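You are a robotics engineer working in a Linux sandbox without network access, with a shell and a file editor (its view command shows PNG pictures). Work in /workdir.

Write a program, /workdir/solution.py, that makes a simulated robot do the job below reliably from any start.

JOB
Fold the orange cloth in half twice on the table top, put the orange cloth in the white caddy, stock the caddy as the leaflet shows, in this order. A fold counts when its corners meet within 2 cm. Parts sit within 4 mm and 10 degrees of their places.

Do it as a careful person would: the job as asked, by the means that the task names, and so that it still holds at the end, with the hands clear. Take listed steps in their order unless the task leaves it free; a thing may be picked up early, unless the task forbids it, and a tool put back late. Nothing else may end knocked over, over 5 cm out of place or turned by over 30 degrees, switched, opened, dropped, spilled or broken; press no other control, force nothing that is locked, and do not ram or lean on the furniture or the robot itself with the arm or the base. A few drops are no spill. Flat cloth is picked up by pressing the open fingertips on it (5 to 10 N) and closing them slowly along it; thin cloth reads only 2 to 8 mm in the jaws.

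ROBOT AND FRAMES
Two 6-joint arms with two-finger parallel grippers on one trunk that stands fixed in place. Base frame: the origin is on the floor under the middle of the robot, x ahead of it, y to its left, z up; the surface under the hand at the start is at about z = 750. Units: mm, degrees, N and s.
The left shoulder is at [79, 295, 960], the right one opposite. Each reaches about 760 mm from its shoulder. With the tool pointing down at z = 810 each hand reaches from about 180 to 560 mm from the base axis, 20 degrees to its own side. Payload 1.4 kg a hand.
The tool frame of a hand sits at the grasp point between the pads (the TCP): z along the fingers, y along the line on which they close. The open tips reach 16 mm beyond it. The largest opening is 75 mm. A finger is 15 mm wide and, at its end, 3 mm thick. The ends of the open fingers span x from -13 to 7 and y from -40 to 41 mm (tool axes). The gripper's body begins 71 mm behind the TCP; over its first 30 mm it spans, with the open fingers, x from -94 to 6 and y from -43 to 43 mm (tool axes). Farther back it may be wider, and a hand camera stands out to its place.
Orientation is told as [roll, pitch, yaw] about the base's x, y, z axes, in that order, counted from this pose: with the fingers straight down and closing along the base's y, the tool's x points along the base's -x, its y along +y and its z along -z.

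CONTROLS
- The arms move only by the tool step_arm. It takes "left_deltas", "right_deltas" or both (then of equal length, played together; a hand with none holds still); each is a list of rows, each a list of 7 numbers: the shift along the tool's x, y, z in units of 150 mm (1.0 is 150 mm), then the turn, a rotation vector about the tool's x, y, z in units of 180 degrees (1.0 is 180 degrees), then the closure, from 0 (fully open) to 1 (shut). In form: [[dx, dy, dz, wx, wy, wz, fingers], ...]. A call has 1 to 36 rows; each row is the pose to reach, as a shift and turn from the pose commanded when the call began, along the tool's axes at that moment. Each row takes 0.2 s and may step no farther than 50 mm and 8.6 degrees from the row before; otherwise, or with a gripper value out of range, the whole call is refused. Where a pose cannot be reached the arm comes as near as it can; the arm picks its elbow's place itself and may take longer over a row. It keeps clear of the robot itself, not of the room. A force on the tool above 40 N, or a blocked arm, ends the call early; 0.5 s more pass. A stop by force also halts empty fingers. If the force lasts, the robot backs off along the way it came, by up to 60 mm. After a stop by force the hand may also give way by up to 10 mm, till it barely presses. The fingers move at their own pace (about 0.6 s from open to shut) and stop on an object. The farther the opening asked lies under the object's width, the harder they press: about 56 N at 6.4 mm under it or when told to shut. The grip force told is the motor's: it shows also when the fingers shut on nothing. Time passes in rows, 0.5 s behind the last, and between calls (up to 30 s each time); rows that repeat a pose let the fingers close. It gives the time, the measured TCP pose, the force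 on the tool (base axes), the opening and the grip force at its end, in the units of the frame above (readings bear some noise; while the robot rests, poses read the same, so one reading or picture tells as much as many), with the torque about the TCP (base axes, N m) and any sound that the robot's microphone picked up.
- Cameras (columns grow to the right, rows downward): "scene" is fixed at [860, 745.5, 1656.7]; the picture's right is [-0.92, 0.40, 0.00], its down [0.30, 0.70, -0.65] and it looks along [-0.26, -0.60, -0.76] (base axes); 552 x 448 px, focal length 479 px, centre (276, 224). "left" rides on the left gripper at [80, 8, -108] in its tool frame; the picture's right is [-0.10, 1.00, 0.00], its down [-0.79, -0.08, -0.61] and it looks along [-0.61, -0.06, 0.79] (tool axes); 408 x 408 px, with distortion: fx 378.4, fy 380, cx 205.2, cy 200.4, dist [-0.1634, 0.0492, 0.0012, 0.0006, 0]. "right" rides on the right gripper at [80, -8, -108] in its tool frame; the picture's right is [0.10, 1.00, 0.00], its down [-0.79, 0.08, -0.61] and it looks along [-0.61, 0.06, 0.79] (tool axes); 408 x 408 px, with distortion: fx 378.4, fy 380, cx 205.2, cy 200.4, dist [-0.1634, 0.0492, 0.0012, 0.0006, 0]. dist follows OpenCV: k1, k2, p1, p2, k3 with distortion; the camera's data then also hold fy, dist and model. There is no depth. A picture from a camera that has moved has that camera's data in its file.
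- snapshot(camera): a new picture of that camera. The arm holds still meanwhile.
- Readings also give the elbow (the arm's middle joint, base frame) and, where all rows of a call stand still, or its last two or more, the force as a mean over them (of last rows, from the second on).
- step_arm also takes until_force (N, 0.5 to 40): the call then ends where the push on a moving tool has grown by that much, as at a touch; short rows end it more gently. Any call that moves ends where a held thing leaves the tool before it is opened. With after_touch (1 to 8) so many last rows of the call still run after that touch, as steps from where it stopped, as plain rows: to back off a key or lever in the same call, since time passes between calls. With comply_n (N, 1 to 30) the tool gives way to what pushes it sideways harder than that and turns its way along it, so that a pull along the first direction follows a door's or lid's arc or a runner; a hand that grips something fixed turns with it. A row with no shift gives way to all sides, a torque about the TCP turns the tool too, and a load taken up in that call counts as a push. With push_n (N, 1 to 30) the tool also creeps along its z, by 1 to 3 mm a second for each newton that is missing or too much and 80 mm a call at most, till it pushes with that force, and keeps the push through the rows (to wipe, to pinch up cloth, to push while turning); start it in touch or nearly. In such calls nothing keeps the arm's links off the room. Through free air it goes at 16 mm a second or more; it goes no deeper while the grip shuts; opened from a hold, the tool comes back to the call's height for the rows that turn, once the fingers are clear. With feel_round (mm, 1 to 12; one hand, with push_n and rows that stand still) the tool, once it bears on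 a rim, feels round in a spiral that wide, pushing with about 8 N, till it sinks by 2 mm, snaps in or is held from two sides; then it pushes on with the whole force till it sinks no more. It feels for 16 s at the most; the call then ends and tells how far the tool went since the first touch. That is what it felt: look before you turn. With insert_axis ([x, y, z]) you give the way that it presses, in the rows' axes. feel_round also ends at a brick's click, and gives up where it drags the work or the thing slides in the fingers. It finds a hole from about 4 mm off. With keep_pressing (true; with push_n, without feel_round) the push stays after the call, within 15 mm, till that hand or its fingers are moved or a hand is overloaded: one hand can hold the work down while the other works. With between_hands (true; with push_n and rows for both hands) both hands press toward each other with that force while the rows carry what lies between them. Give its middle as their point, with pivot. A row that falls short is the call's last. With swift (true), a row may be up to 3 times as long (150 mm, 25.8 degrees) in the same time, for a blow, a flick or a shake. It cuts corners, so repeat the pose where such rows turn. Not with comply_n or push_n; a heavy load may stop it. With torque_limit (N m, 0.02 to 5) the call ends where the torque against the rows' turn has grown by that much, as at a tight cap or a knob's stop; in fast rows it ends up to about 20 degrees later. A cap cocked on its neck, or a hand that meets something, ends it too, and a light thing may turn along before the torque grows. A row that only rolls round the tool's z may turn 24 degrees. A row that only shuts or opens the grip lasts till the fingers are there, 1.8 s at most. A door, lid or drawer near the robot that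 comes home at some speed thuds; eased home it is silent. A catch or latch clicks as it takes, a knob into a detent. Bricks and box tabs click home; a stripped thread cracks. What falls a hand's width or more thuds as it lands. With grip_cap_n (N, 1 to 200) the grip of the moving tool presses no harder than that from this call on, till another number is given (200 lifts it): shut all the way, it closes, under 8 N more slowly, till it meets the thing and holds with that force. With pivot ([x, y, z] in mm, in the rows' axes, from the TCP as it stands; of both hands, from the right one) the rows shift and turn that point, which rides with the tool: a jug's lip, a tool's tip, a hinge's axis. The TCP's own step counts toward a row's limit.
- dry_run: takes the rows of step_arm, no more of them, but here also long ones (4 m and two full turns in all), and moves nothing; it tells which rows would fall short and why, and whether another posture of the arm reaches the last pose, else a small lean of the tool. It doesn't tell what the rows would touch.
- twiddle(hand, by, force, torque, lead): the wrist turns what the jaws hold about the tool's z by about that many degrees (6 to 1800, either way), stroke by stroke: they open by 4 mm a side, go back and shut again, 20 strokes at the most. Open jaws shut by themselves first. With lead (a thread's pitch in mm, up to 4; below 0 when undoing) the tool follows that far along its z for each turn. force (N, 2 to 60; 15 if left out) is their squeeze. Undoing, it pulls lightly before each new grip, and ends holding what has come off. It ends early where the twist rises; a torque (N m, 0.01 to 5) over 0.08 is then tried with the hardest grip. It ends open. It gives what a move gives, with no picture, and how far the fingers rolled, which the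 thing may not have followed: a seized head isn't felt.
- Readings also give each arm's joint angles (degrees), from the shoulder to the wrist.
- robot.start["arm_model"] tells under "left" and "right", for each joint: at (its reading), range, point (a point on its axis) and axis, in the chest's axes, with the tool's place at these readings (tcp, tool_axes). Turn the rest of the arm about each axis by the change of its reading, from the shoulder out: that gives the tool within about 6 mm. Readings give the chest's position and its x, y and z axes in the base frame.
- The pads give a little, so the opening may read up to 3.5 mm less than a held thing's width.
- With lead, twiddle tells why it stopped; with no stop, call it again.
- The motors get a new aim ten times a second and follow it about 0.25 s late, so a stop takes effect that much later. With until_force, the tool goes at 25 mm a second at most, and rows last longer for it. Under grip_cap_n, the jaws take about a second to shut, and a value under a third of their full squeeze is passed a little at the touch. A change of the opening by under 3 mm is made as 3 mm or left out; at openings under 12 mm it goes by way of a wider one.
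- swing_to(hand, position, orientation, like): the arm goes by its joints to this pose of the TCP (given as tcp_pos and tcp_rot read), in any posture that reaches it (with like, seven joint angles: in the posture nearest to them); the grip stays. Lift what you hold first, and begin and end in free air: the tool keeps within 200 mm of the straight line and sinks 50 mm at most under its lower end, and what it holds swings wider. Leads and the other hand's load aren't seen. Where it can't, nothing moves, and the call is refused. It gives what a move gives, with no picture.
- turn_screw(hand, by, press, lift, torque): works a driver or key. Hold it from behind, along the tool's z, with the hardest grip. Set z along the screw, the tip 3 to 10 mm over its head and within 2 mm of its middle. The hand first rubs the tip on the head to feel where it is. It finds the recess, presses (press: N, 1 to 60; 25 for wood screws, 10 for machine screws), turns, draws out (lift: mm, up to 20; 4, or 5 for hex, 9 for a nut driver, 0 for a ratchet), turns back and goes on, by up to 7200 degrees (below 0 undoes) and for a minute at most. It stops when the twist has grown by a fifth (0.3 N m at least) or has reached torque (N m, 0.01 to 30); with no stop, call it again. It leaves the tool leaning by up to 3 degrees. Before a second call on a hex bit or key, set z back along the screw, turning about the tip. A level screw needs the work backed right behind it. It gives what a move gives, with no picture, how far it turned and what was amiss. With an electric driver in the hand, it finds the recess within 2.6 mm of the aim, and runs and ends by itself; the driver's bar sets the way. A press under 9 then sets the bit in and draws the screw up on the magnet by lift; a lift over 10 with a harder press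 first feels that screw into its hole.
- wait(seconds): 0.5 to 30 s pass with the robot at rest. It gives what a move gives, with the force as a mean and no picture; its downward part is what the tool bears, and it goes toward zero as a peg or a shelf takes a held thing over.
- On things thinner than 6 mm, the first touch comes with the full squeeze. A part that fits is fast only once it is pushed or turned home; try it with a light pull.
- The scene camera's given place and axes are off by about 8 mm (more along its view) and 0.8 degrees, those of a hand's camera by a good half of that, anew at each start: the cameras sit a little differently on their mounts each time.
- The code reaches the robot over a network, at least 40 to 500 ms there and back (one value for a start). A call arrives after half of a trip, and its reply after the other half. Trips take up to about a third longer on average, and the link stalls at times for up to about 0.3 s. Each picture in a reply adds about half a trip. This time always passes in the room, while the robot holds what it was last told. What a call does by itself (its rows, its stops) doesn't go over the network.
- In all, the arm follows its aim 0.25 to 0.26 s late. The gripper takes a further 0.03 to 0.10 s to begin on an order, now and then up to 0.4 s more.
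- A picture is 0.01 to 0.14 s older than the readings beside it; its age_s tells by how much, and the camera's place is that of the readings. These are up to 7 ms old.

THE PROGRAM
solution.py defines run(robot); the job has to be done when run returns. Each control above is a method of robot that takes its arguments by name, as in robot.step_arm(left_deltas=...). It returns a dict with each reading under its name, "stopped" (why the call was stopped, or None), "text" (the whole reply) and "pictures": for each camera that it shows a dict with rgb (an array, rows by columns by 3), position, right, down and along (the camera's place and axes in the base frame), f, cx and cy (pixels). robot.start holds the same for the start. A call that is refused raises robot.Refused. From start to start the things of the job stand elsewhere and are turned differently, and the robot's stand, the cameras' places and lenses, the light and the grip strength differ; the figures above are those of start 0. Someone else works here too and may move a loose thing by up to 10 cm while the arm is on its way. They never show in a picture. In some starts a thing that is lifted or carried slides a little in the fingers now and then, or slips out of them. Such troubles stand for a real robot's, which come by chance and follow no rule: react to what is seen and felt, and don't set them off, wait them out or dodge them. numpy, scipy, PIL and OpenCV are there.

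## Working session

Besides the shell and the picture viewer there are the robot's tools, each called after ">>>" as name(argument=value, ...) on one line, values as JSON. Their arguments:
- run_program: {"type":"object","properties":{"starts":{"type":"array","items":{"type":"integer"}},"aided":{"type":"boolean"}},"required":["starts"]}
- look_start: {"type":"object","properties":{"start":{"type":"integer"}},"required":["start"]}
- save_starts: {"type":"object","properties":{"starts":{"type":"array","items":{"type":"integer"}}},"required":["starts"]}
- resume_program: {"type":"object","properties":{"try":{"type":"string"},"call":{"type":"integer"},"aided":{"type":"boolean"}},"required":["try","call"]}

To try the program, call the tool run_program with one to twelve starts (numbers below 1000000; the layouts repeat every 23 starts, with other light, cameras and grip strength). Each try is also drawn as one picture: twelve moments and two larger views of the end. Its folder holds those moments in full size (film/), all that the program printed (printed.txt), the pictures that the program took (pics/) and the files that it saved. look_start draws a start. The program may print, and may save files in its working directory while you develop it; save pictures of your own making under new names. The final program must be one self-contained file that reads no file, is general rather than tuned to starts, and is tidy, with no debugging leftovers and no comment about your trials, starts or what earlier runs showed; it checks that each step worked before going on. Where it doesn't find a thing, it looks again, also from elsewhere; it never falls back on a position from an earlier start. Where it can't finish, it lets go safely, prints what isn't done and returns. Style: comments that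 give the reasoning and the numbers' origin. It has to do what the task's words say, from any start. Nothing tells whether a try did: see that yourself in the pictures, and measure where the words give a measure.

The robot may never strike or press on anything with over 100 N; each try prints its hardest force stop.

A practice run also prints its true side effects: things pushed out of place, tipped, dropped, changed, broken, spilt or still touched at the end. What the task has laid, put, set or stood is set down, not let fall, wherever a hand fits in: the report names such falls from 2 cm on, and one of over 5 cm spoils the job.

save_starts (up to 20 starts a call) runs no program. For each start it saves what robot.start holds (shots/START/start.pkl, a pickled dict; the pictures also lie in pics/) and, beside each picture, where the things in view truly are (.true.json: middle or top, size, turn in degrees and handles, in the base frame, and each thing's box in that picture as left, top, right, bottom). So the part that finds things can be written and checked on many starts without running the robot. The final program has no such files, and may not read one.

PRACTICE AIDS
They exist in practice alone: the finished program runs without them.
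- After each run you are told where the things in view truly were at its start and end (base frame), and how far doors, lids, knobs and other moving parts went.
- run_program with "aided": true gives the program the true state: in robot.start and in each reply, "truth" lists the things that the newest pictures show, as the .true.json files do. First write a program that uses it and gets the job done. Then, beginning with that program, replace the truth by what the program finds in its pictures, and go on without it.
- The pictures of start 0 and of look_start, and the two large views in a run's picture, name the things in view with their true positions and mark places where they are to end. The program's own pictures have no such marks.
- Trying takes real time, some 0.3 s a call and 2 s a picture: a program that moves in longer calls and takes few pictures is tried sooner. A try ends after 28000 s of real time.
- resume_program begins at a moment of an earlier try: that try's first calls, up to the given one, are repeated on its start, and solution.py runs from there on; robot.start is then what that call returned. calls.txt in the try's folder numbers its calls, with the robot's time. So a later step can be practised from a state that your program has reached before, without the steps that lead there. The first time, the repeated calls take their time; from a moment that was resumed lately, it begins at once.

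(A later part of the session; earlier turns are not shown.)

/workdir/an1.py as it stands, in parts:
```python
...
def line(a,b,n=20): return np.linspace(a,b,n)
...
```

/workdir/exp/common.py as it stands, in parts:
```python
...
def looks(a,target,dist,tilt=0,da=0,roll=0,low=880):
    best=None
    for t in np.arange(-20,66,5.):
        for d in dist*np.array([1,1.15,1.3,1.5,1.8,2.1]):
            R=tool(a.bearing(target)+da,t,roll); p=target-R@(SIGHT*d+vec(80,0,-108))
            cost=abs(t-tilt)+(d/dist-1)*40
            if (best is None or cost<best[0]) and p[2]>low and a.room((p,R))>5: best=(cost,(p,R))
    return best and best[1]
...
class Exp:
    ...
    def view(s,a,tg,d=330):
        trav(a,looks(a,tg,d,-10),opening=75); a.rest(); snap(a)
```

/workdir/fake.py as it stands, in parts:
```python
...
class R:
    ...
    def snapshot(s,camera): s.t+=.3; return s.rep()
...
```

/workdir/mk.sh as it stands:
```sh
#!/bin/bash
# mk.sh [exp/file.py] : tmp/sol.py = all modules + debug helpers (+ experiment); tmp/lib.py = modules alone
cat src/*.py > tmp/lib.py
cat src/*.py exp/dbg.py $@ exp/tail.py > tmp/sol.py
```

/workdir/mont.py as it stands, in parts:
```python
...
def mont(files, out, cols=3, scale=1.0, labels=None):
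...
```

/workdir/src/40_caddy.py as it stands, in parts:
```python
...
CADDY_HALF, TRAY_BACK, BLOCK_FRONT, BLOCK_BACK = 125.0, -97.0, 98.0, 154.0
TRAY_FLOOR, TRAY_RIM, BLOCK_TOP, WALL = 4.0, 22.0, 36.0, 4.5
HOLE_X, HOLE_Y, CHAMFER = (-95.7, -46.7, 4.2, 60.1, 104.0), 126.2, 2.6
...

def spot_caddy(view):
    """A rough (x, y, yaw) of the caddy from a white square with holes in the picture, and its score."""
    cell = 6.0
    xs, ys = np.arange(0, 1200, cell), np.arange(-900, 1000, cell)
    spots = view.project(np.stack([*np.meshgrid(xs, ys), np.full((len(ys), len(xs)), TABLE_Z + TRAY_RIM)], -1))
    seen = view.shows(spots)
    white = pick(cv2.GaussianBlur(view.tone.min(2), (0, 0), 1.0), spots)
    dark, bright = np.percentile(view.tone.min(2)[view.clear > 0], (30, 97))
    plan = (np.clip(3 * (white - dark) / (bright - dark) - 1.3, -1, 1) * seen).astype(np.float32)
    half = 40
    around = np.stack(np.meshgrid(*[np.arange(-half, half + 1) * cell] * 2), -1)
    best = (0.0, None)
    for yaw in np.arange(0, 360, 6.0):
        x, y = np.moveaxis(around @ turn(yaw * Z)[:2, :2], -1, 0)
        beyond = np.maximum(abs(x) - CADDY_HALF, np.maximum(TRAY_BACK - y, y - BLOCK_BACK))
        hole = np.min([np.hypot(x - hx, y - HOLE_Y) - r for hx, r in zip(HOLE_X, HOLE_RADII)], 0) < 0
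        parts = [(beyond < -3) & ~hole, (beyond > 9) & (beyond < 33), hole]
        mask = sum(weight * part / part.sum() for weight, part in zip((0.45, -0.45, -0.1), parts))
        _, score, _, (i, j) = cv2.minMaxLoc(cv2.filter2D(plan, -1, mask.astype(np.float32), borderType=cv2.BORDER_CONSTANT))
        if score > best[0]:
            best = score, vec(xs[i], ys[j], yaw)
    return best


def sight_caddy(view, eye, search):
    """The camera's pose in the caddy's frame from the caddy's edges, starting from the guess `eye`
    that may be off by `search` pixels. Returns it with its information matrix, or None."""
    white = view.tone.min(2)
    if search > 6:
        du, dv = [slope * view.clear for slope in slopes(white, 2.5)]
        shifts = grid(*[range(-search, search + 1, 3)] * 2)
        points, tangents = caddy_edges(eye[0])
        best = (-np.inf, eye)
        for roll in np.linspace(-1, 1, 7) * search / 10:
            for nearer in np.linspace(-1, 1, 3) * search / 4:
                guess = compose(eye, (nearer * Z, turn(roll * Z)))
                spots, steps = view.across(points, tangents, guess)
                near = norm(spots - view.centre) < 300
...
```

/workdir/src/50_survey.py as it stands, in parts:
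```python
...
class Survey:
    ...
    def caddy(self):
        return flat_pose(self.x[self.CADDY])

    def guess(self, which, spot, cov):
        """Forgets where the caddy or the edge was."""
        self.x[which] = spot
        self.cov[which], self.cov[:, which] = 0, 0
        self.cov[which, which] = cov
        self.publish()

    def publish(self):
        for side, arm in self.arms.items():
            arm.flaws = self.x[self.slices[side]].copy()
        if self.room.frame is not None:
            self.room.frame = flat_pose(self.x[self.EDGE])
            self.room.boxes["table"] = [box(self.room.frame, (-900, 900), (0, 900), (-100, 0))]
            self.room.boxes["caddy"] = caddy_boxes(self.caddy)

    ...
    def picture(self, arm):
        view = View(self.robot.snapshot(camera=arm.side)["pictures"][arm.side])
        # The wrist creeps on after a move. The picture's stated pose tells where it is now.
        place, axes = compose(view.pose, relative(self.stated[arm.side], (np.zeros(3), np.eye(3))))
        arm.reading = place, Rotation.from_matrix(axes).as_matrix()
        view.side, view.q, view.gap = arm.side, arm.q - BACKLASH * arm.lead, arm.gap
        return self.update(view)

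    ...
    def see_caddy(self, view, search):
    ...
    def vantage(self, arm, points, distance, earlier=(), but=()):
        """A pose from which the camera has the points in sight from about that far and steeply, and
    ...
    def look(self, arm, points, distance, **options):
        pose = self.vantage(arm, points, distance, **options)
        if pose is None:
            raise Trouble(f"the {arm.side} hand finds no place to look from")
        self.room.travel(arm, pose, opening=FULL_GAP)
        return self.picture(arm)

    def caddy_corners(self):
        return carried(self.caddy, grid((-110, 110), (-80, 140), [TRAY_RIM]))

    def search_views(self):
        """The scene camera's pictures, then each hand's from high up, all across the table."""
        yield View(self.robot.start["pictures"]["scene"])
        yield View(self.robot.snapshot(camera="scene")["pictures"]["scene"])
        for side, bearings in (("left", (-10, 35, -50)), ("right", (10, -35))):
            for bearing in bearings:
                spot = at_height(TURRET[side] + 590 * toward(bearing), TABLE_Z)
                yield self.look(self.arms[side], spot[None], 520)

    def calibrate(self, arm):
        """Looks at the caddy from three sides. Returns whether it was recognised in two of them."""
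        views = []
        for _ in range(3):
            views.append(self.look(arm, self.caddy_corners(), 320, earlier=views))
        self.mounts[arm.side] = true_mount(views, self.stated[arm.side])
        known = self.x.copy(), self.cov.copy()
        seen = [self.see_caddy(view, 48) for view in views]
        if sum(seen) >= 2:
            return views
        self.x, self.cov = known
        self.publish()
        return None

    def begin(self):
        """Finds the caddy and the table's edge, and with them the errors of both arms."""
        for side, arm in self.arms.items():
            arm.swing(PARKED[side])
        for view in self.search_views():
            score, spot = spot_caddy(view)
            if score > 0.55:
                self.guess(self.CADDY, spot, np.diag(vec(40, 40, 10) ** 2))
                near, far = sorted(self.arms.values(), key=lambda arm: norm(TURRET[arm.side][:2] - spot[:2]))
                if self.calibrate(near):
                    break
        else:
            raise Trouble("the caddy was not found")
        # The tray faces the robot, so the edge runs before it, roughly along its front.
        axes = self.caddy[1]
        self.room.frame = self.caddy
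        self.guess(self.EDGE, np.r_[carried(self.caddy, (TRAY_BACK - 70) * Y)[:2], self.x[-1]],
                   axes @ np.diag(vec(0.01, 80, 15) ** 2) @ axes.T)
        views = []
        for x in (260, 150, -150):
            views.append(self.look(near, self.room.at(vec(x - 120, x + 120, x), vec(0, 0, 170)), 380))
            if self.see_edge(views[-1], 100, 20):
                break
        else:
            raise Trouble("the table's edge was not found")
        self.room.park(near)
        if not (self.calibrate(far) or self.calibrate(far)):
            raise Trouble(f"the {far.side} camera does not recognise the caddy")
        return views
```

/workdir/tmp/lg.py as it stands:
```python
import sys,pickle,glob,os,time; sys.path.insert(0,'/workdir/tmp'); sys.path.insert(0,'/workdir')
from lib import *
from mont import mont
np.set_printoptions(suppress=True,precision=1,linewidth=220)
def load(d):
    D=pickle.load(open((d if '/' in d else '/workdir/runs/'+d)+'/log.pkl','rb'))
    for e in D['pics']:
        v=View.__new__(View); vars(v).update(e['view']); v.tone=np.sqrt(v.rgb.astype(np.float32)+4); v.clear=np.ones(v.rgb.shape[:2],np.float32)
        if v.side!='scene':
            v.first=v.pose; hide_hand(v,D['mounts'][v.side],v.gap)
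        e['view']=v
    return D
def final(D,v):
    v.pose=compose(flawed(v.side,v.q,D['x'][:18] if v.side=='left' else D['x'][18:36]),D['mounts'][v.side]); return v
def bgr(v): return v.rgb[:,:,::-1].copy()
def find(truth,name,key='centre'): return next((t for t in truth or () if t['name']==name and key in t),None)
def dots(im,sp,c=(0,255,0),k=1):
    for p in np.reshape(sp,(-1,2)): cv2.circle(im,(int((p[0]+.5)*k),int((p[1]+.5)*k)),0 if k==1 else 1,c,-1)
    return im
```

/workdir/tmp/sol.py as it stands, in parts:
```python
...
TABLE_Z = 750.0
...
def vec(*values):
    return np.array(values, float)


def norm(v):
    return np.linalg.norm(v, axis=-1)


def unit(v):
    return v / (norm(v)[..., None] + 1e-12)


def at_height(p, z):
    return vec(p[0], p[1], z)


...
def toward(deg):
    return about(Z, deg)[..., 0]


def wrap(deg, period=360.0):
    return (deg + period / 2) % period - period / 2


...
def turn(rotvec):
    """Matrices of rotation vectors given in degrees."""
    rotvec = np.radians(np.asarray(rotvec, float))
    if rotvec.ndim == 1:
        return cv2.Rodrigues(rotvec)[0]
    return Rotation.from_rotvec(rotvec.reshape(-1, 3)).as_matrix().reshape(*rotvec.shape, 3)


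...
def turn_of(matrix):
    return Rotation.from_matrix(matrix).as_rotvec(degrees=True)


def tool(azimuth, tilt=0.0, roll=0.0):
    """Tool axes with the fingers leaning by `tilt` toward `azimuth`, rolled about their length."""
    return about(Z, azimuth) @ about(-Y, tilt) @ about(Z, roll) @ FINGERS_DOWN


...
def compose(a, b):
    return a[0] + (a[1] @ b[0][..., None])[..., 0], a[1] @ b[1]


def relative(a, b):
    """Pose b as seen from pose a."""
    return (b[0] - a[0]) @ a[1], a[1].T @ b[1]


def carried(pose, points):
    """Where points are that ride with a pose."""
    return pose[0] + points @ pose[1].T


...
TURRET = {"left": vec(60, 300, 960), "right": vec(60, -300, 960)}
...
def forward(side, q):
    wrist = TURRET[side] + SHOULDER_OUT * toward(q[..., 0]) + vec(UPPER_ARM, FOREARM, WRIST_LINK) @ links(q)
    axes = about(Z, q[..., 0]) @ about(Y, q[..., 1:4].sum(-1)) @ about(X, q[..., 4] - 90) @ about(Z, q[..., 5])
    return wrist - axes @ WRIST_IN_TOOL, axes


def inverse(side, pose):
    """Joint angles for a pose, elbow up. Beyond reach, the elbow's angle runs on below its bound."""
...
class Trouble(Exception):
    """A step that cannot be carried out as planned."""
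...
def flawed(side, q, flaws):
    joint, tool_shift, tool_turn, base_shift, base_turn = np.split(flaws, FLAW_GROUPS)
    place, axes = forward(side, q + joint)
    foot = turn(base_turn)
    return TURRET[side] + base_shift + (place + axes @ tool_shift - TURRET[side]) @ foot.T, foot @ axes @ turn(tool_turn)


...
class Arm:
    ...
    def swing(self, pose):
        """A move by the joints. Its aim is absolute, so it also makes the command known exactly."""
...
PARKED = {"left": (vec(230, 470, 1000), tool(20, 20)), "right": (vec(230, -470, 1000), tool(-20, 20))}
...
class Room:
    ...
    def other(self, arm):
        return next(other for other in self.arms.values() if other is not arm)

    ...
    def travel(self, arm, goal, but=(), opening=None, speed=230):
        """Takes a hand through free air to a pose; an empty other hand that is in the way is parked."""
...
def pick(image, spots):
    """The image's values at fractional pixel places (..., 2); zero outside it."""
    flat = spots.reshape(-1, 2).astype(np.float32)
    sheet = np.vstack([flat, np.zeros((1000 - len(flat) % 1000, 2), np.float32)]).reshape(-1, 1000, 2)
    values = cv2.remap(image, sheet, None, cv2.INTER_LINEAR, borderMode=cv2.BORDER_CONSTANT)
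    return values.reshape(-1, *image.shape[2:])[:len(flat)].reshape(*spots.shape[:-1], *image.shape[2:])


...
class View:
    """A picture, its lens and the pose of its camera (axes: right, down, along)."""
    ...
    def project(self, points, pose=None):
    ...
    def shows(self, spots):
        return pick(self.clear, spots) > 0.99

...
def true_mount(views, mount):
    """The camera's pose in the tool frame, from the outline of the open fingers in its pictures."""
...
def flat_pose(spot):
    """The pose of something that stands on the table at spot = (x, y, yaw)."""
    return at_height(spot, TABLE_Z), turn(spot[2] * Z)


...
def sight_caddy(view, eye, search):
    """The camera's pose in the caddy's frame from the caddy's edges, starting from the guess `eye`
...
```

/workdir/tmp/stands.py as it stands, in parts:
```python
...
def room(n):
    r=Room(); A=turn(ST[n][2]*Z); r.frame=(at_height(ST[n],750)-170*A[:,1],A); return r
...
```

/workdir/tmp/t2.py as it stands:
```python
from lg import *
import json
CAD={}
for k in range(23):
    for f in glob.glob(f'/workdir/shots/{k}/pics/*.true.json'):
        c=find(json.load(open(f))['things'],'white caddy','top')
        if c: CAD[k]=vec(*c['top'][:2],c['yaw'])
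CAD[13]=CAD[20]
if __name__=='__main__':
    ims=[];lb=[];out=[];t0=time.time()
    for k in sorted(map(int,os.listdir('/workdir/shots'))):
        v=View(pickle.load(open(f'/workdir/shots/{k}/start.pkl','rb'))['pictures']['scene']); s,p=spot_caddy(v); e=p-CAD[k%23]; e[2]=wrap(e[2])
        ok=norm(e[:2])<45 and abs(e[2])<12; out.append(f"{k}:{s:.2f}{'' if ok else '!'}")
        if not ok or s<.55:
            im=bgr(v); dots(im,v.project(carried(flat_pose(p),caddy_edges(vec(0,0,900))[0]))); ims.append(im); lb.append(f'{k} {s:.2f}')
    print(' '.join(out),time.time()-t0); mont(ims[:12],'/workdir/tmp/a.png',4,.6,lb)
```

View /workdir/tmp/a.png

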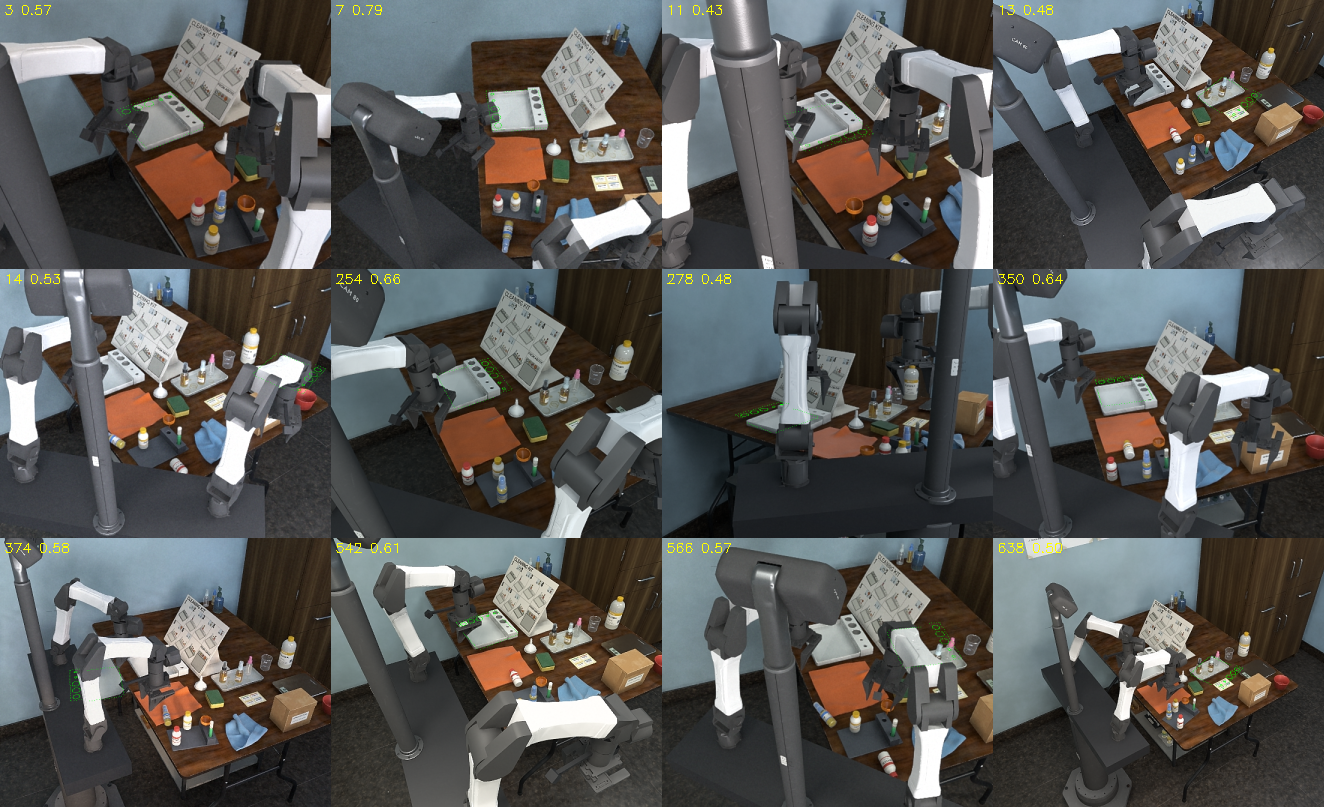

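```bash
cd /workdir && sed -i 's/xs, ys = np.arange(0, 1200, cell), np.arange(-900, 1000, cell)/xs, ys = np.arange(250, 1100, cell), np.arange(-900, 900, cell)/' src/40_caddy.py && ./mk.sh && cat > tmp/t3.py <<'E'
from t2 import *
for d in sorted(glob.glob('/workdir/runs/022_*')):
    D=load(d); k=int(d.split('start')[1]); out=[]
    for e in D['pics'][:9]:
        v=e['view']; s,p=spot_caddy(v)
        if p is None: out.append('-'); continue
        x=p-CAD[k%23]; x[2]=wrap(x[2]); ok=norm(x[:2])<55 and abs(x[2])<12; out.append(f"{e['tag'][0]}{s:.2f}"+('' if ok else f'!{norm(x[:2]):.0f}/{x[2]:.0f}'))
    print(k,' '.join(out))
E
python tmp/t3.py
```

```text
230 c0.71 c0.66!27/-93 c0.67!22/87 b0.30!37/-87 c0.64 c0.65!30/87 c0.79 r0.20!527/177 r0.31!332/-93
254 c0.55!33/-177 c0.62 c0.58 c0.36!592/-93 c0.44!295/111 c0.45!20/93 s0.67 c0.79 c0.70
278 s0.52 s0.41!506/-93 s0.32!667/51 s0.52!430/-93 s0.48!718/-93
302 c0.63 c0.59!19/177 c0.81 b0.43!44/-93 c0.70 c0.67!38/-87 c0.61!11/-177 r0.19!654/117 r0.27!315/-87
326 c0.69 c0.55 c0.64!37/-93 b0.29!43/-93 c0.59!31/171 c0.64 c0.63!8/-177 r0.25!290/-87 r0.23!299/-171
350 c0.54 c0.56!28/87 c0.52!42/99 c0.66 c0.59!5/177 c0.80 s0.52!40/-93 s0.40!494/-9 s0.29!630/-3
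374 c0.13!87/174 c0.17!102/174 c0.10!278/54 s0.50 s0.42!276/90 s0.32!544/-12 s0.30!246/-168 s0.40!872/6
398 c0.60 c0.62 c0.68 b0.36!23/-177 c0.63 c0.46 c0.69 r0.20!654/81 r0.37!334/-93
422 c0.60 c0.75 c0.59!20/-93 b0.24!177/-177 c0.63 c0.70 c0.71 r0.21!292/-87 r0.24!310/177
446 c0.46!33/177 c0.63!62/-87 c0.52!43/-87 b0.22!159/-177 c0.78 c0.53!8/-177 c0.63 r0.21!528/177 r0.21!275/177
470 c0.62 c0.53!18/-87 c0.67 b0.30!37/-87 c0.65 c0.62 c0.75 r0.22!515/177 r0.26!332/-93
494 c0.60 c0.60!13/-93 c0.66!26/-87 b0.29!48/-105 c0.63 c0.68!25/-87 c0.72 r0.26!430/171 r0.37!335/-87
```

```bash
cd /workdir && python - <<'E'
import re
s=open('src/40_caddy.py').read()
a=s.index('def spot_caddy'); b=s.index('def sight_caddy')
s=s[:a]+'''def spot_caddy(view):
    """A rough (x, y, yaw) of the caddy in a picture, and a score up to 1 for it: half for a white
    square in dark surroundings, half for the row of three large holes."""
    cell = 5.0
    xs, ys = np.arange(250, 1100, cell), np.arange(-900, 900, cell)
    around = np.stack(np.meshgrid(*[np.arange(-48, 49) * cell] * 2), -1)
    white = cv2.GaussianBlur(view.tone.min(2), (0, 0), 0.8)
    dark, bright = np.percentile(white[view.clear > 0], (30, 97))

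    def plan(z):
        spots = view.project(np.stack([*np.meshgrid(xs, ys), np.full((len(ys), len(xs)), TABLE_Z + z)], -1))
        return (pick(white, spots) - dark) / (bright - dark), view.shows(spots)

    def mean(image, where):
        return cv2.filter2D(image.astype(np.float32), -1, where / np.float32(where.sum()), borderType=cv2.BORDER_CONSTANT)

    level, seen = plan(TRAY_RIM / 2)
    whiteness = np.clip(3 * level - 1.3, -1, 1) * seen
    level, seen = plan(BLOCK_TOP)
    radius = norm(around[42:-42, 42:-42])
    rims = [mean(level * seen, (abs(radius - 24) < 3) & (around[42:-42, 42:-42] @ toward(side)[:2] > 12))
            for side in range(0, 360, 90)]
    holes = np.clip(4 * (np.min(rims, 0) - mean(level, radius < 14)), 0, 1)
    holes = cv2.dilate(holes, np.ones((3, 3)))
    best = (0.0, None)
    for yaw in np.arange(0, 360, 6.0):
        x, y = np.moveaxis(around @ turn(yaw * Z)[:2, :2], -1, 0)
        beyond = np.maximum(abs(x) - CADDY_HALF, np.maximum(TRAY_BACK - y, y - BLOCK_BACK))
        row = np.min([np.hypot(x - hole, y - HOLE_Y) for hole in HOLE_X[:3]], 0) < cell
        score = (mean(whiteness, beyond < -3) - mean(whiteness, abs(beyond - 21) < 12)) / 4 + mean(holes, row) / 2
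        _, score, _, (i, j) = cv2.minMaxLoc(score)
        if score > best[0]:
            best = score, vec(xs[i], ys[j], yaw)
    return best


'''+s[b:]
open('src/40_caddy.py','w').write(s)
E
./mk.sh; python tmp/t3.py; python tmp/t2.py
```

```text
230 c0.79 c0.82 c0.86 b0.64 c0.85 c0.76 c0.90 r0.58!641/-63 r0.57!58/-27
254 c0.81!44/-177 c0.82 c0.74 c0.59!67/-165 c0.68!319/-75 c0.71 s0.82 c0.90 c0.82
278 s0.77 s0.69!518/-177 s0.60!412/-15 s0.63!428/9 s0.67!705/81
302 c0.71 c0.81 c0.92 b0.69 c0.90 c0.83 c0.80 r0.58!646/-69 r0.57!446/-177
326 c0.75 c0.75!36/87 c0.81 b0.63!60/81 c0.86 c0.80 c0.77 r0.59!42/99 r0.59!310/9
350 c0.77 c0.70 c0.76!37/-87 c0.77 c0.87 c0.87 s0.76!56/87 s0.69!478/-177 s0.59!786/-45
374 c0.54!145/-24 c0.56!13/-102 c0.54!291/-30 s0.76 s0.60!688/-180 s0.60!664/-180 s0.57!705/162 s0.69!881/174
398 c0.74!19/177 c0.84 c0.80 b0.67 c0.88 c0.73!7/-177 c0.81 r0.58!132/147 r0.62
422 c0.82 c0.89 c0.74 b0.60!208/99 c0.87 c0.65!352/-81 c0.82 r0.59!639/-93 r0.59!302/3
446 c0.75 c0.85 c0.80 b0.59!64/3 c0.95 c0.73 c0.84 r0.58!646/-99 r0.60!269/-9
470 c0.77 c0.80 c0.87 b0.65!33/15 c0.88 c0.76 c0.89 r0.58!646/-99 r0.55!562/81
494 c0.80 c0.71 c0.84 b0.64 c0.87 c0.72 c0.82 r0.59!626/-123 r0.63!297/-3
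0:0.94 1:0.93 2:0.93 3:0.75 4:0.91 5:0.89 6:0.90 7:0.92! 8:0.92 9:0.93 10:0.94 11:0.67 12:0.89 13:0.67 14:0.66 15:0.94 16:0.93 17:0.92 18:0.89 19:0.92 20:0.94 21:0.86 22:0.91 254:0.77 278:0.63! 350:0.84! 374:0.59! 518:0.92 542:0.82 566:0.80 590:0.93 614:0.92 638:0.61! 662:0.91 686:0.94 710:0.92 734:0.88 758:0.71 781:0.53! 805:0.94 829:0.87 853:0.94 877:0.92 901:0.94 925:0.85 949:0.78 973:0.94 997:0.93 1021:0.94 1045:0.91 1069:0.94 1093:0.86 1117:0.88 1141:0.91 1165:0.78 1189:0.84 1213:0.86 1237:0.91 1261:0.91 1285:0.86 1309:0.84 1333:0.94 1357:0.87 39.7441291809082
```

```bash
cd /workdir && sed -i 's/holes = np.clip(4 \* (np.min(rims, 0) - mean(level, radius < 14)), 0, 1)/holes = np.clip(4 * (np.min(rims, 0) - mean(level, radius < 14)), 0, 1) * seen/' src/40_caddy.py && ./mk.sh; python tmp/t3.py; python tmp/t2.py
```

```text
230 c0.79 c0.82 c0.86 b0.56!450/123 c0.85 c0.76 c0.90 r0.50!840/93 r0.54!713/111
254 c0.78 c0.82 c0.74 c0.55!177/123 c0.54!306/33 c0.71 s0.82 c0.90 c0.82
278 s0.77 s0.56!653/-3 s0.56!277/-99 s0.53!756/129 s0.54!1121/93
302 c0.71 c0.81 c0.92 b0.55!483/105 c0.90 c0.83 c0.80 r0.45!591/-93 r0.54!703/117
326 c0.75 c0.66 c0.81 b0.53!444/9 c0.86 c0.80 c0.77 r0.57!332/87 r0.53!551/147
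350 c0.77 c0.70 c0.76!40/-81 c0.77 c0.87 c0.87 s0.59!61/-3 s0.55!647/3 s0.55!285/-93
374 c0.49!303/-114 c0.52!265/-78 c0.53!267/60 s0.76 s0.56!607/-48 s0.58!553/0 s0.51!594/-18 s0.65!840/-138
398 c0.73 c0.84 c0.80 b0.54!53/-99 c0.88 c0.72 c0.81 r0.53!343/-33 r0.51!244/171
422 c0.82 c0.89 c0.62!42/159 b0.54!400/-21 c0.87 c0.64!63/-57 c0.82 r0.49!438/-39 r0.53!291/-147
446 c0.75 c0.85 c0.80 b0.53!342/-21 c0.95 c0.73 c0.84 r0.51!438/-45 r0.52!343/-165
470 c0.77 c0.80 c0.87 b0.56!447/123 c0.88 c0.76 c0.89 r0.51!588/-81 r0.54!566/177
494 c0.80 c0.71 c0.84 b0.55!483/111 c0.87 c0.72 c0.82 r0.52!473/-33 r0.54!563/-45
0:0.94 1:0.93 2:0.93 3:0.75 4:0.91 5:0.89 6:0.90 7:0.92! 8:0.92 9:0.93 10:0.94 11:0.67 12:0.89 13:0.67 14:0.66 15:0.94 16:0.93 17:0.92 18:0.89 19:0.92 20:0.94 21:0.86 22:0.91 254:0.77 278:0.63! 350:0.84! 374:0.59! 518:0.92 542:0.82 566:0.80 590:0.93 614:0.92 638:0.61! 662:0.91 686:0.94 710:0.92 734:0.88 758:0.71 781:0.53! 805:0.94 829:0.87 853:0.94 877:0.92 901:0.94 925:0.85 949:0.78 973:0.94 997:0.93 1021:0.94 1045:0.91 1069:0.94 1093:0.86 1117:0.88 1141:0.91 1165:0.78 1189:0.84 1213:0.86 1237:0.91 1261:0.91 1285:0.86 1309:0.84 1333:0.94 1357:0.87 39.46495318412781
```

```bash
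cd /workdir && python - <<'E'
s=open('src/40_caddy.py').read()
s=s.replace("return (pick(white, spots) - dark) / (bright - dark), view.shows(spots)","seen = view.shows(spots)\n        return np.clip((pick(white, spots) - dark) / (bright - dark), 0, 1) * seen, seen")
s=s.replace("""    level, seen = plan(BLOCK_TOP)
    radius = norm(around[42:-42, 42:-42])
    rims = [mean(level * seen, (abs(radius - 24) < 3) & (around[42:-42, 42:-42] @ toward(side)[:2] > 12))
            for side in range(0, 360, 90)]
    holes = np.clip(4 * (np.min(rims, 0) - mean(level, radius < 14)), 0, 1) * seen
    holes = cv2.dilate(holes, np.ones((3, 3)))
""","""    level, near = plan(BLOCK_TOP)[0], around[42:-42, 42:-42]
    rims = [mean(level, (abs(norm(near) - 24) < 3) & (near @ toward(side)[:2] > 12)) for side in range(0, 360, 90)]
    holes = cv2.dilate(np.clip(4 * (np.min(rims, 0) - mean(level, norm(near) < 14)), 0, 1), np.ones((3, 3)))
""")
s=s.replace("""        row = np.min([np.hypot(x - hole, y - HOLE_Y) for hole in HOLE_X[:3]], 0) < cell
        score = (mean(whiteness, beyond < -3) - mean(whiteness, abs(beyond - 21) < 12)) / 4 + mean(holes, row) / 2
""","""        score = mean(whiteness, (beyond < -3), abs(beyond - 21) < 12) / 4
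        for hole in HOLE_X[:3]:
            score += np.roll(holes, -np.round(turn(yaw * Z)[:2, :2] @ (hole, HOLE_Y) / cell).astype(int), (1, 0)) / 6
""").replace("mean(whiteness, (beyond < -3), abs(beyond - 21) < 12) / 4","(mean(whiteness, beyond < -3) - mean(whiteness, abs(beyond - 21) < 12)) / 4")
s=s.replace("score = (mean(whiteness, beyond < -3) - mean(whiteness, abs(beyond - 21) < 12)) / 4","score = weighed(whiteness, share(beyond < -3) - share(abs(beyond - 21) < 12)) / 4")
s=s.replace("""    def mean(image, where):
        return cv2.filter2D(image.astype(np.float32), -1, where / np.float32(where.sum()), borderType=cv2.BORDER_CONSTANT)
""","""    def share(where):
        return where / where.sum()

    def weighed(image, weights):
        return cv2.filter2D(image.astype(np.float32), -1, weights.astype(np.float32), borderType=cv2.BORDER_CONSTANT)
""")
s=s.replace("""    rims = [mean(level, (abs(norm(near) - 24) < 3) & (near @ toward(side)[:2] > 12)) for side in range(0, 360, 90)]
    holes = cv2.dilate(np.clip(4 * (np.min(rims, 0) - mean(level, norm(near) < 14)), 0, 1), np.ones((3, 3)))
""","""    rims = [(abs(norm(near) - 24) < 3) & (near @ toward(side)[:2] > 12) for side in range(0, 360, 90)]
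    depth = np.min([weighed(level, share(rim) - share(norm(near) < 14)) for rim in rims], 0)
    holes = cv2.dilate(np.clip(4 * depth, 0, 1), np.ones((3, 3)))
""")
open('src/40_caddy.py','w').write(s)
E
./mk.sh; python tmp/t3.py; python tmp/t2.py
```

```text
230 c0.81 c0.82 c0.87 b0.28!42/-165 c0.85 c0.76 c0.91 r0.19!545/-15 r0.31!329/-153
254 c0.74 c0.82 c0.76 c0.19!653/-87 c0.37!270/141 c0.71 s0.82 c0.90 c0.84
278 s0.78 s0.31!548/-63 s0.52!558/-3 s0.45!150/-9 s0.41!672/-99
302 c0.69 c0.81 c0.92 b0.38!60/-147 c0.90 c0.85 c0.80 r0.30!417/-27 r0.39!413/-9
326 c0.71 c0.72 c0.82 b0.34!290/177 c0.86 c0.82 c0.77 r0.40!275/-111 r0.27!610/75
350 c0.77 c0.73 c0.69!50/-63 c0.78 c0.88 c0.90 s0.60!64/-3 s0.24!508/-9 s0.47!703/57
374 c0.33!583/24 c0.34!483/-12 c0.05!310/48 s0.76 s0.28!205/6 s0.53!592/6 s0.48!287/-180 s0.50!566/-54
398 c0.75 c0.84 c0.82 b0.40!30/-117 c0.88 c0.72 c0.81 r0.34!621/105 r0.50!233/177
422 c0.82 c0.90 c0.74 b0.18!454/-9 c0.87 c0.62!80/-69 c0.84 r0.35!269/-27 r0.32!649/99
446 c0.75 c0.87 c0.80 b0.22!423/-9 c0.95 c0.74 c0.86 r0.26!679/87 r0.23!501/9
470 c0.79 c0.81 c0.88 b0.29!38/-165 c0.88 c0.76 c0.91 r0.28!396/-141 r0.35!336/93
494 c0.80 c0.86 c0.85 b0.25!41/-111 c0.87 c0.71 c0.85 r0.44!375/171 r0.35!476/21
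0:0.94 1:0.93 2:0.93 3:0.75 4:0.91 5:0.89 6:0.90 7:0.93! 8:0.92 9:0.93 10:0.94 11:0.67 12:0.90 13:0.69 14:0.66 15:0.94 16:0.93 17:0.92 18:0.89 19:0.92 20:0.94 21:0.87 22:0.91 254:0.79 278:0.65! 350:0.85! 374:0.60! 518:0.92 542:0.83 566:0.80 590:0.93 614:0.92 638:0.56! 662:0.91 686:0.94 710:0.94 734:0.90 758:0.72 781:0.43! 805:0.94 829:0.87 853:0.94 877:0.92 901:0.94 925:0.85 949:0.79 973:0.94 997:0.93 1021:0.94 1045:0.91 1069:0.94 1093:0.86 1117:0.88 1141:0.91 1165:0.80 1189:0.84 1213:0.86 1237:0.91 1261:0.92 1285:0.86 1309:0.86 1333:0.94 1357:0.87 17.20121693611145
```

```bash
cd /workdir && cat > tmp/t4.py <<'E'
from t2 import *
for d in sorted(glob.glob('/workdir/runs/022_*')):
    D=load(d); k=int(d.split('start')[1])
    if D['frame'] is None: continue
    x,C=D['x'],D['cov']; e=CAD[k%23]-x[-3:]; e[2]=wrap(e[2]); K=C[:,-3:]@np.linalg.inv(C[-3:,-3:]+np.eye(3)*.1); y=x+K@e; out=[]
    for side,sl,b in(('left',slice(0,18),-20),('right',slice(18,36),20)):
        for r,z,t in((300,970,0),(350,780,10),(560,780,35)):
            q=inverse(side,(at_height(TURRET[side]+r*toward(b),z),tool(b,t))); a=flawed(side,q,y[sl]); n=forward(side,q); out.append((a[0]-n[0])@turn(b*Z))
        out.append(turn_of(a[1]@n[1].T))
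    print(k,e,np.sqrt(np.diag(C)[-3:]),*[o.round().astype(int) for o in out])
E
python tmp/t4.py
```

```text
230 [ 9.8 -4.2 -0.4] [2.5 3.8 0.3] [-1  3 -6] [-6  3 -9] [ -5   3 -17] [2 3 2] [-1 -5 -4] [-5 -6 -6] [ -3  -6 -11] [-3  1  0]
254 [-11.7   6.2   0.6] [2.4 4.  0.3] [-2 -6 -2] [-1 -4  1] [-1 -5  5] [-1 -4 -2] [ 3  0 -4] [ 2 -2 -2] [ 2 -2  1] [-1 -1  0]
302 [ 0.8 -2.9 -0.2] [2.4 4.2 0.4] [-1  0 -4] [-3  2 -4] [-1  2 -6] [0 1 0] [ 9  1 -6] [ 8  0 -4] [ 8  1 -1] [-2 -2  1]
326 [  3.1 -12.2  -1. ] [2.3 3.7 0.4] [0 2 1] [-2  4  0] [-2  3 -3] [ 3  0 -2] [ 0 -1 -1] [-3 -3  0] [-5 -4  1] [ 1 -1  2]
398 [-7.1  9.9  0.1] [2.4 4.2 0.3] [ 5 -4 -2] [ 3 -3  0] [ 1 -3  1] [-1 -1  1] [-1  2  1] [-2  2 -1] [-3  6 -5] [-2 -2 -1]
422 [10.2 -3.8 -0.3] [2.2 3.8 0.3] [-2  2 -3] [-5  4 -5] [ -3   5 -11] [ 1  3 -1] [-2 -3 -3] [-5 -4 -5] [ -5  -7 -11] [ 1  3 -1]
446 [-13.9  13.3   1.2] [2.  3.8 0.3] [-2 -2  2] [-2 -1  4] [-5  1  8] [-2 -3 -2] [ 1  0 -5] [-1  0 -4] [ 0  0 -3] [0 0 0]
470 [ 7.7 -1.6 -0. ] [2.4 3.7 0.3] [ 0  3 -3] [-2  4 -4] [-2  3 -9] [2 1 0] [-4 -4 -4] [-8 -6 -5] [ -6  -9 -12] [-2  4  1]
494 [15.7 -8.6 -0.8] [2.1 3.8 0.3] [  9   8 -17] [  3  10 -17] [  8  10 -21] [ 2  4 -1] [ 0 -4 -1] [-4 -5 -4] [ -5  -6 -10] [-1  3  0]
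```

```bash
cd /workdir && grep -h "^caddy" runs/02[01]_*/log.txt | paste -sd' '; cat > tmp/t5.py <<'E'
from t2 import *
for d in sorted(glob.glob('/workdir/runs/022_*')):
    D=load(d); k=int(d.split('start')[1])
    if D['frame'] is None: continue
    out=[]
    for e in D['pics']:
        if e['tag']!='calibrate': continue
        v=final(D,e['view']); r=sight_caddy(v,relative(flat_pose(D['x'][-3:]),v.pose),9)
        if r is None: continue
        cam=compose(flat_pose(CAD[k%23]),r[0]); tl=compose(cam,relative(D['mounts'][v.side],(0*X,np.eye(3)))); n=forward(v.side,v.q)
        out.append(v.side[0]+str((tl[0]-n[0]).round().astype(int)))
    print(k,*out, find(D['start'],'white caddy','top') and vec(*find(D['start'],'white caddy','top')['top'][:2])-CAD[k%23][:2])
E
python tmp/t5.py
```

```text
caddy [-12.    4.    0.3] caddy [-3.1  2.3  0.2] caddy [-6.3 -1.1 -0.4] caddy [-0.5  5.7  0.5] caddy [-11.7   2.2   0.1] caddy [-12.7   3.7   0.2] caddy [-3.7  2.5  0.4] caddy [-6.3 -1.  -0.4] caddy [-15.8   1.5   0.2] caddy [-10.8   1.2   0. ] caddy [-15.5   3.5   0.3] caddy [-11.9   1.2   0.1]
230 l[  0  -1 -12] l[  3   5 -12] l[  5   6 -14] r[  3   1 -12] r[  6  -6 -10] r[  4   0 -20] [0. 0.]
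254 l[-6 -7  2] l[-5  4  4] l[ -6 -11   2] l[-7  1  6] l[-12   1   1] l[-4  0  8] l[-7 -8 -2] l[ -6 -10  -3] r[-3  7 -1] r[ 0  3 -1] r[-3  1 -4] [0. 0.]
302 l[ 0 -1 -4] l[ 1  3 -7] l[ 0 -4 -8] r[ 0  8 -3] r[ 6  7 -3] r[ 5  3 -2] [0. 0.]
326 l[ 1 -1  1] l[ 4 -1  1] l[-1  2 -3] r[-2  0  4] r[-3  0 -2] r[-7 -2 -6] [0. 0.]
398 l[ 0 -5  1] l[-1  1  1] l[-1 -1  1] r[-3  4 -4] r[-10  12   0] r[ 2  3 -3] [0. 0.]
422 l[ 4 -1 -3] l[  2   5 -14] l[ 0 -5 -6] r[  1  -6 -14] r[  3  -7 -13] r[  6 -10 -13] [0. 0.]
446 l[-10   7   8] l[-10  -5   3] l[-4  6 10] r[-2  4 -5] r[ 1  0 -5] r[ 1 -1 -6] [0. 0.]
470 l[ 3 -2 -4] l[ 1 -4 -7] l[ 3  4 -9] r[  4  -4 -19] r[  9 -12 -14] r[  6  -9 -22] [0. 0.]
494 l[ 18   2 -18] l[ 13 -17 -15] l[ 10  23 -24] r[ -1  -1 -12] r[  3  -6 -11] r[  3  -8 -16] [0. 0.]
```

```bash
cd /workdir && python - <<'E'
s=open('src/50_survey.py').read()
a=s.index('    def search_views'); b=s.index('        # The tray faces')
s=s[:a]+'''    def search_views(self):
        """The scene camera's picture, in which the arms may hide much, then each hand's from high up."""
        yield View(self.robot.snapshot(camera="scene")["pictures"]["scene"])
        for side, bearings in (("left", (0, 35, -35)), ("right", (10, -35))):
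            for bearing in bearings:
                spot = at_height(TURRET[side] + 600 * toward(bearing), TABLE_Z)
                yield self.look(self.arms[side], spot[None], 560)

    def calibrate(self, arm, views=()):
        """Looks at the caddy from three sides. Returns whether it was recognised in two of them."""
        views = list(views)
        while len(views) < 3:
            views.append(self.look(arm, self.caddy_corners(), 320, earlier=views))
        self.mounts[arm.side] = true_mount(views, self.stated[arm.side])
        known = self.x.copy(), self.cov.copy()
        if sum(self.see_caddy(view, 48) for view in views) >= 2:
            return True
        self.x, self.cov = known
        self.publish()
        return False

    def find_caddy(self):
        """Follows each hint with closer looks. Returns the arm that has recognised the caddy."""
        loosely = np.diag(vec(40, 40, 10) ** 2)
        for view in self.search_views():
            score, spot = spot_caddy(view)
            for _ in range(3):
                if score < 0.58:    # other things score up to 0.55
                    break
                self.guess(self.CADDY, spot, loosely)
                arm = min(self.arms.values(), key=lambda arm: norm(TURRET[arm.side][:2] - spot[:2]))
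                pose = self.vantage(arm, self.caddy_corners(), 320)
                if pose is None:
                    break
                self.room.travel(arm, pose)
                view = self.picture(arm)
                score, spot = spot_caddy(view)
                if score > 0.68:
                    self.guess(self.CADDY, spot, loosely)
                    if self.calibrate(arm, [view]):
                        return arm
        raise Trouble("the caddy was not found")

    def begin(self):
        """Finds the caddy and the table's edge, and with them the errors of both arms."""
        for side, arm in self.arms.items():
            arm.swing(PARKED[side])
        near = self.find_caddy()
        far = self.room.other(near)
'''+s[b:]
open('src/50_survey.py','w').write(s)
s=open('src/40_caddy.py').read()
s=s.replace("best = (0.0, None)\n    for yaw in np.arange(0, 360, 6.0)","best = (0.0, np.zeros(3))\n    for yaw in np.arange(0, 360, 6.0)")
open('src/40_caddy.py','w').write(s)
E
./mk.sh; cat > tmp/t6.py <<'E'
from lg import *
NAMES=('sealed blue spray','small refill bottle','small water bottle','orange funnel','neck brush')
rows={n:[] for n in NAMES}
for d in sorted(glob.glob('/workdir/runs/022_*')):
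    D=load(d)
    for e in D['pics']:
        if e['tag']!='_run' and e['tag']!='run' and e['tag']!='<module>' and e['view'].side!='right': continue
        v=e['view']
        for n in NAMES:
            t=find(e['truth'],n)
            if t and v.side=='right':
                p=vec(*t['centre']); r=norm(p-v.pose[0]); b=t['box']; s=unit(p-v.pose[0])
                c=(vec(*b[:2])+vec(*b[2:]))/2
                if r<260 and abs(c[0]-205)<70 and 60<c[1]<240:
                    h=70*380/r; M=np.array([[240/2/h,0,120-c[0]*120/h],[0,120/h,120-c[1]*120/h]])
                    rows[n].append((s[2] if t['tilt']<30 else 0,cv2.warpAffine(bgr(v),M,(240,240),flags=cv2.INTER_CUBIC),f"{d[-3:]}:{v.n} {np.degrees(np.arcsin(-s[2])):.0f}"))
ims=[];lb=[]
for n in NAMES:
    R=sorted(rows[n],key=lambda r:-r[0]); print(n,len(R))
    for i in np.linspace(0,len(R)-1,6).astype(int): ims.append(R[i][1]); lb.append(R[i][2])
mont(ims,'/workdir/tmp/a.png',6,1,lb)
E
python tmp/t6.py
```

```text
Traceback (most recent call last):
  File "/workdir/tmp/t6.py", line 12, in <module>
    p=vec(*t['centre']); r=norm(p-v.pose[0]); b=t['box']; s=unit(p-v.pose[0])
                                                ~^^^^^^^
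KeyError: 'box'
```

View /workdir/tmp/a.png

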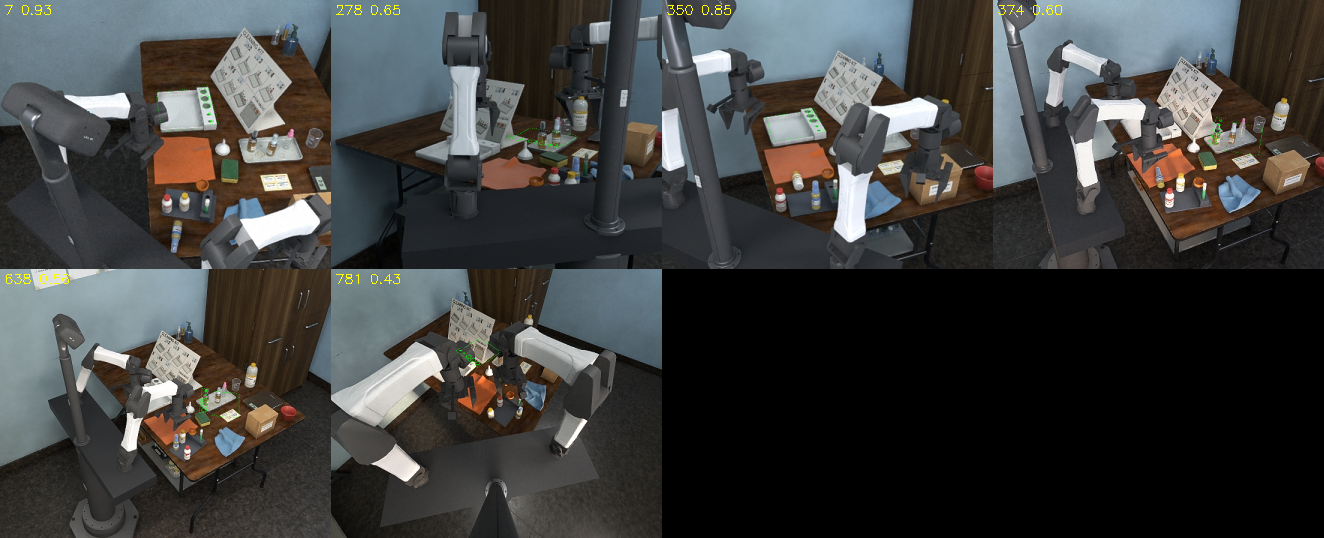

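```bash
cd /workdir && sed -i "s/r=norm(p-v.pose\[0\]); b=t\['box'\]; s=/r=norm(p-v.pose[0]); s=/; s/c=(vec(\*b\[:2\])+vec(\*b\[2:\]))\/2/c=v.project(p)/" tmp/t6.py && rm tmp/a.png && python tmp/t6.py
```

```text
sealed blue spray 6
small refill bottle 11
small water bottle 9
orange funnel 4
neck brush 9
```

View /workdir/tmp/a.png

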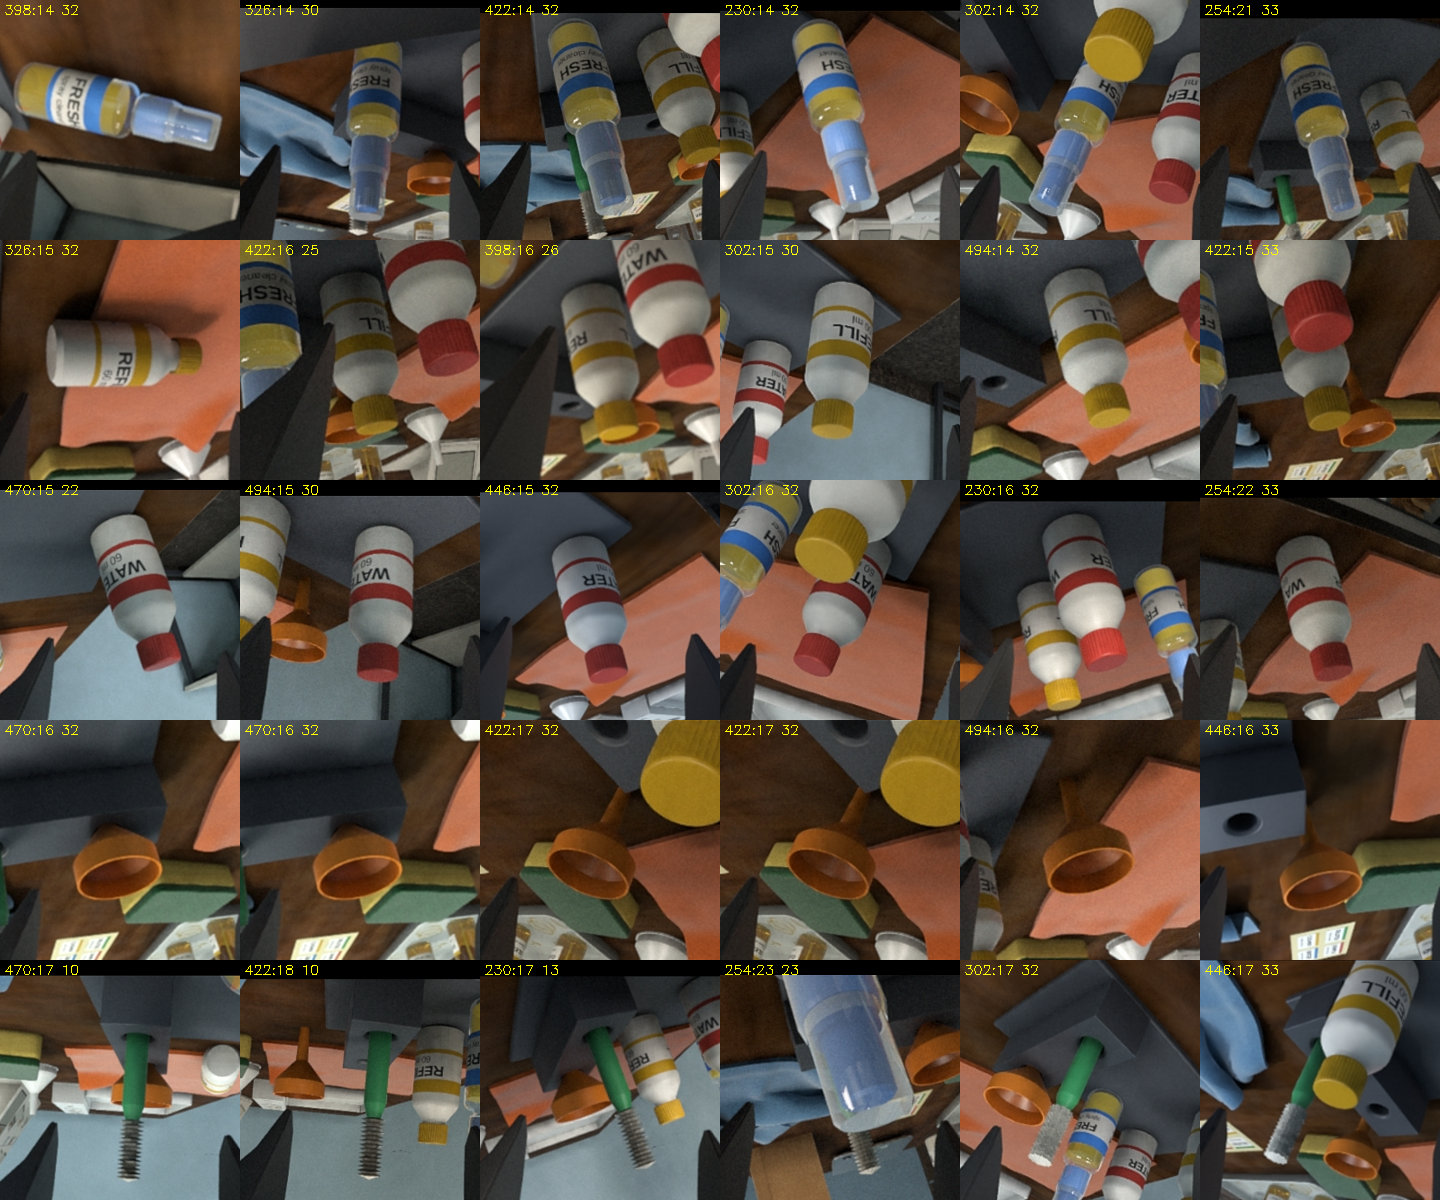

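```bash
cd /workdir && cat > tmp/t7.py <<'E'
from t2 import *
def est(D,k,p):
    return carried(flat_pose(D['x'][-3:]),(vec(*p)-flat_pose(CAD[k%23])[0])@flat_pose(CAD[k%23])[1])
ims=[]
for k,i,n in((398,14,'sealed blue spray'),(422,14,'sealed blue spray'),(422,18,'small refill bottle'),(470,15,'small water bottle'),(422,18,'orange funnel'),(422,18,'neck brush')):
    D=load(f'022_start{k}'); e=D['pics'][i]; v=final(D,e['view']); t=find(e['truth'],n); c=est(D,k,t['centre'])
    ax=Z if t['tilt']<30 else toward(t['yaw']); u=unit(np.cross(ax,v.pose[0]-c)); H=t['size'][2]
    g=np.stack(np.meshgrid(np.arange(-30,30,.25),np.arange(130,-12,-.25)),-1)
    im=pick(bgr(v),v.project(c+g[...,:1]*u+(g[...,1:]-H/2)*ax)); im=(255*(im/255.)**.6).astype(np.uint8)
    for h in range(0,121,10): y=(130-h)*4; cv2.line(im,(0,y),(12,y),(0,255,0)); cv2.line(im,(228,y),(240,y),(0,255,0)); cv2.putText(im,str(h),(14,y+4),0,.35,(0,255,0))
    for x in range(0,241,20): cv2.line(im,(x,560),(x,568),(0,255,0))
    ims.append(im); print(n,np.degrees(np.arcsin(unit(v.pose[0]-c)@ax)).round(),norm(v.pose[0]-c).round(),t['yaw'],t['tilt'])
cv2.imwrite('/workdir/tmp/a.png',np.hstack(ims))
E
python tmp/t7.py
```

```text
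sealed blue spray -52.0 231.0 121.0 90
sealed blue spray 33.0 192.0 -39.0 0
small refill bottle 10.0 273.0 -66.0 0
small water bottle 22.0 202.0 119.0 0
orange funnel 12.0 322.0 -48.0 0
neck brush 10.0 197.0 -39.0 0
```

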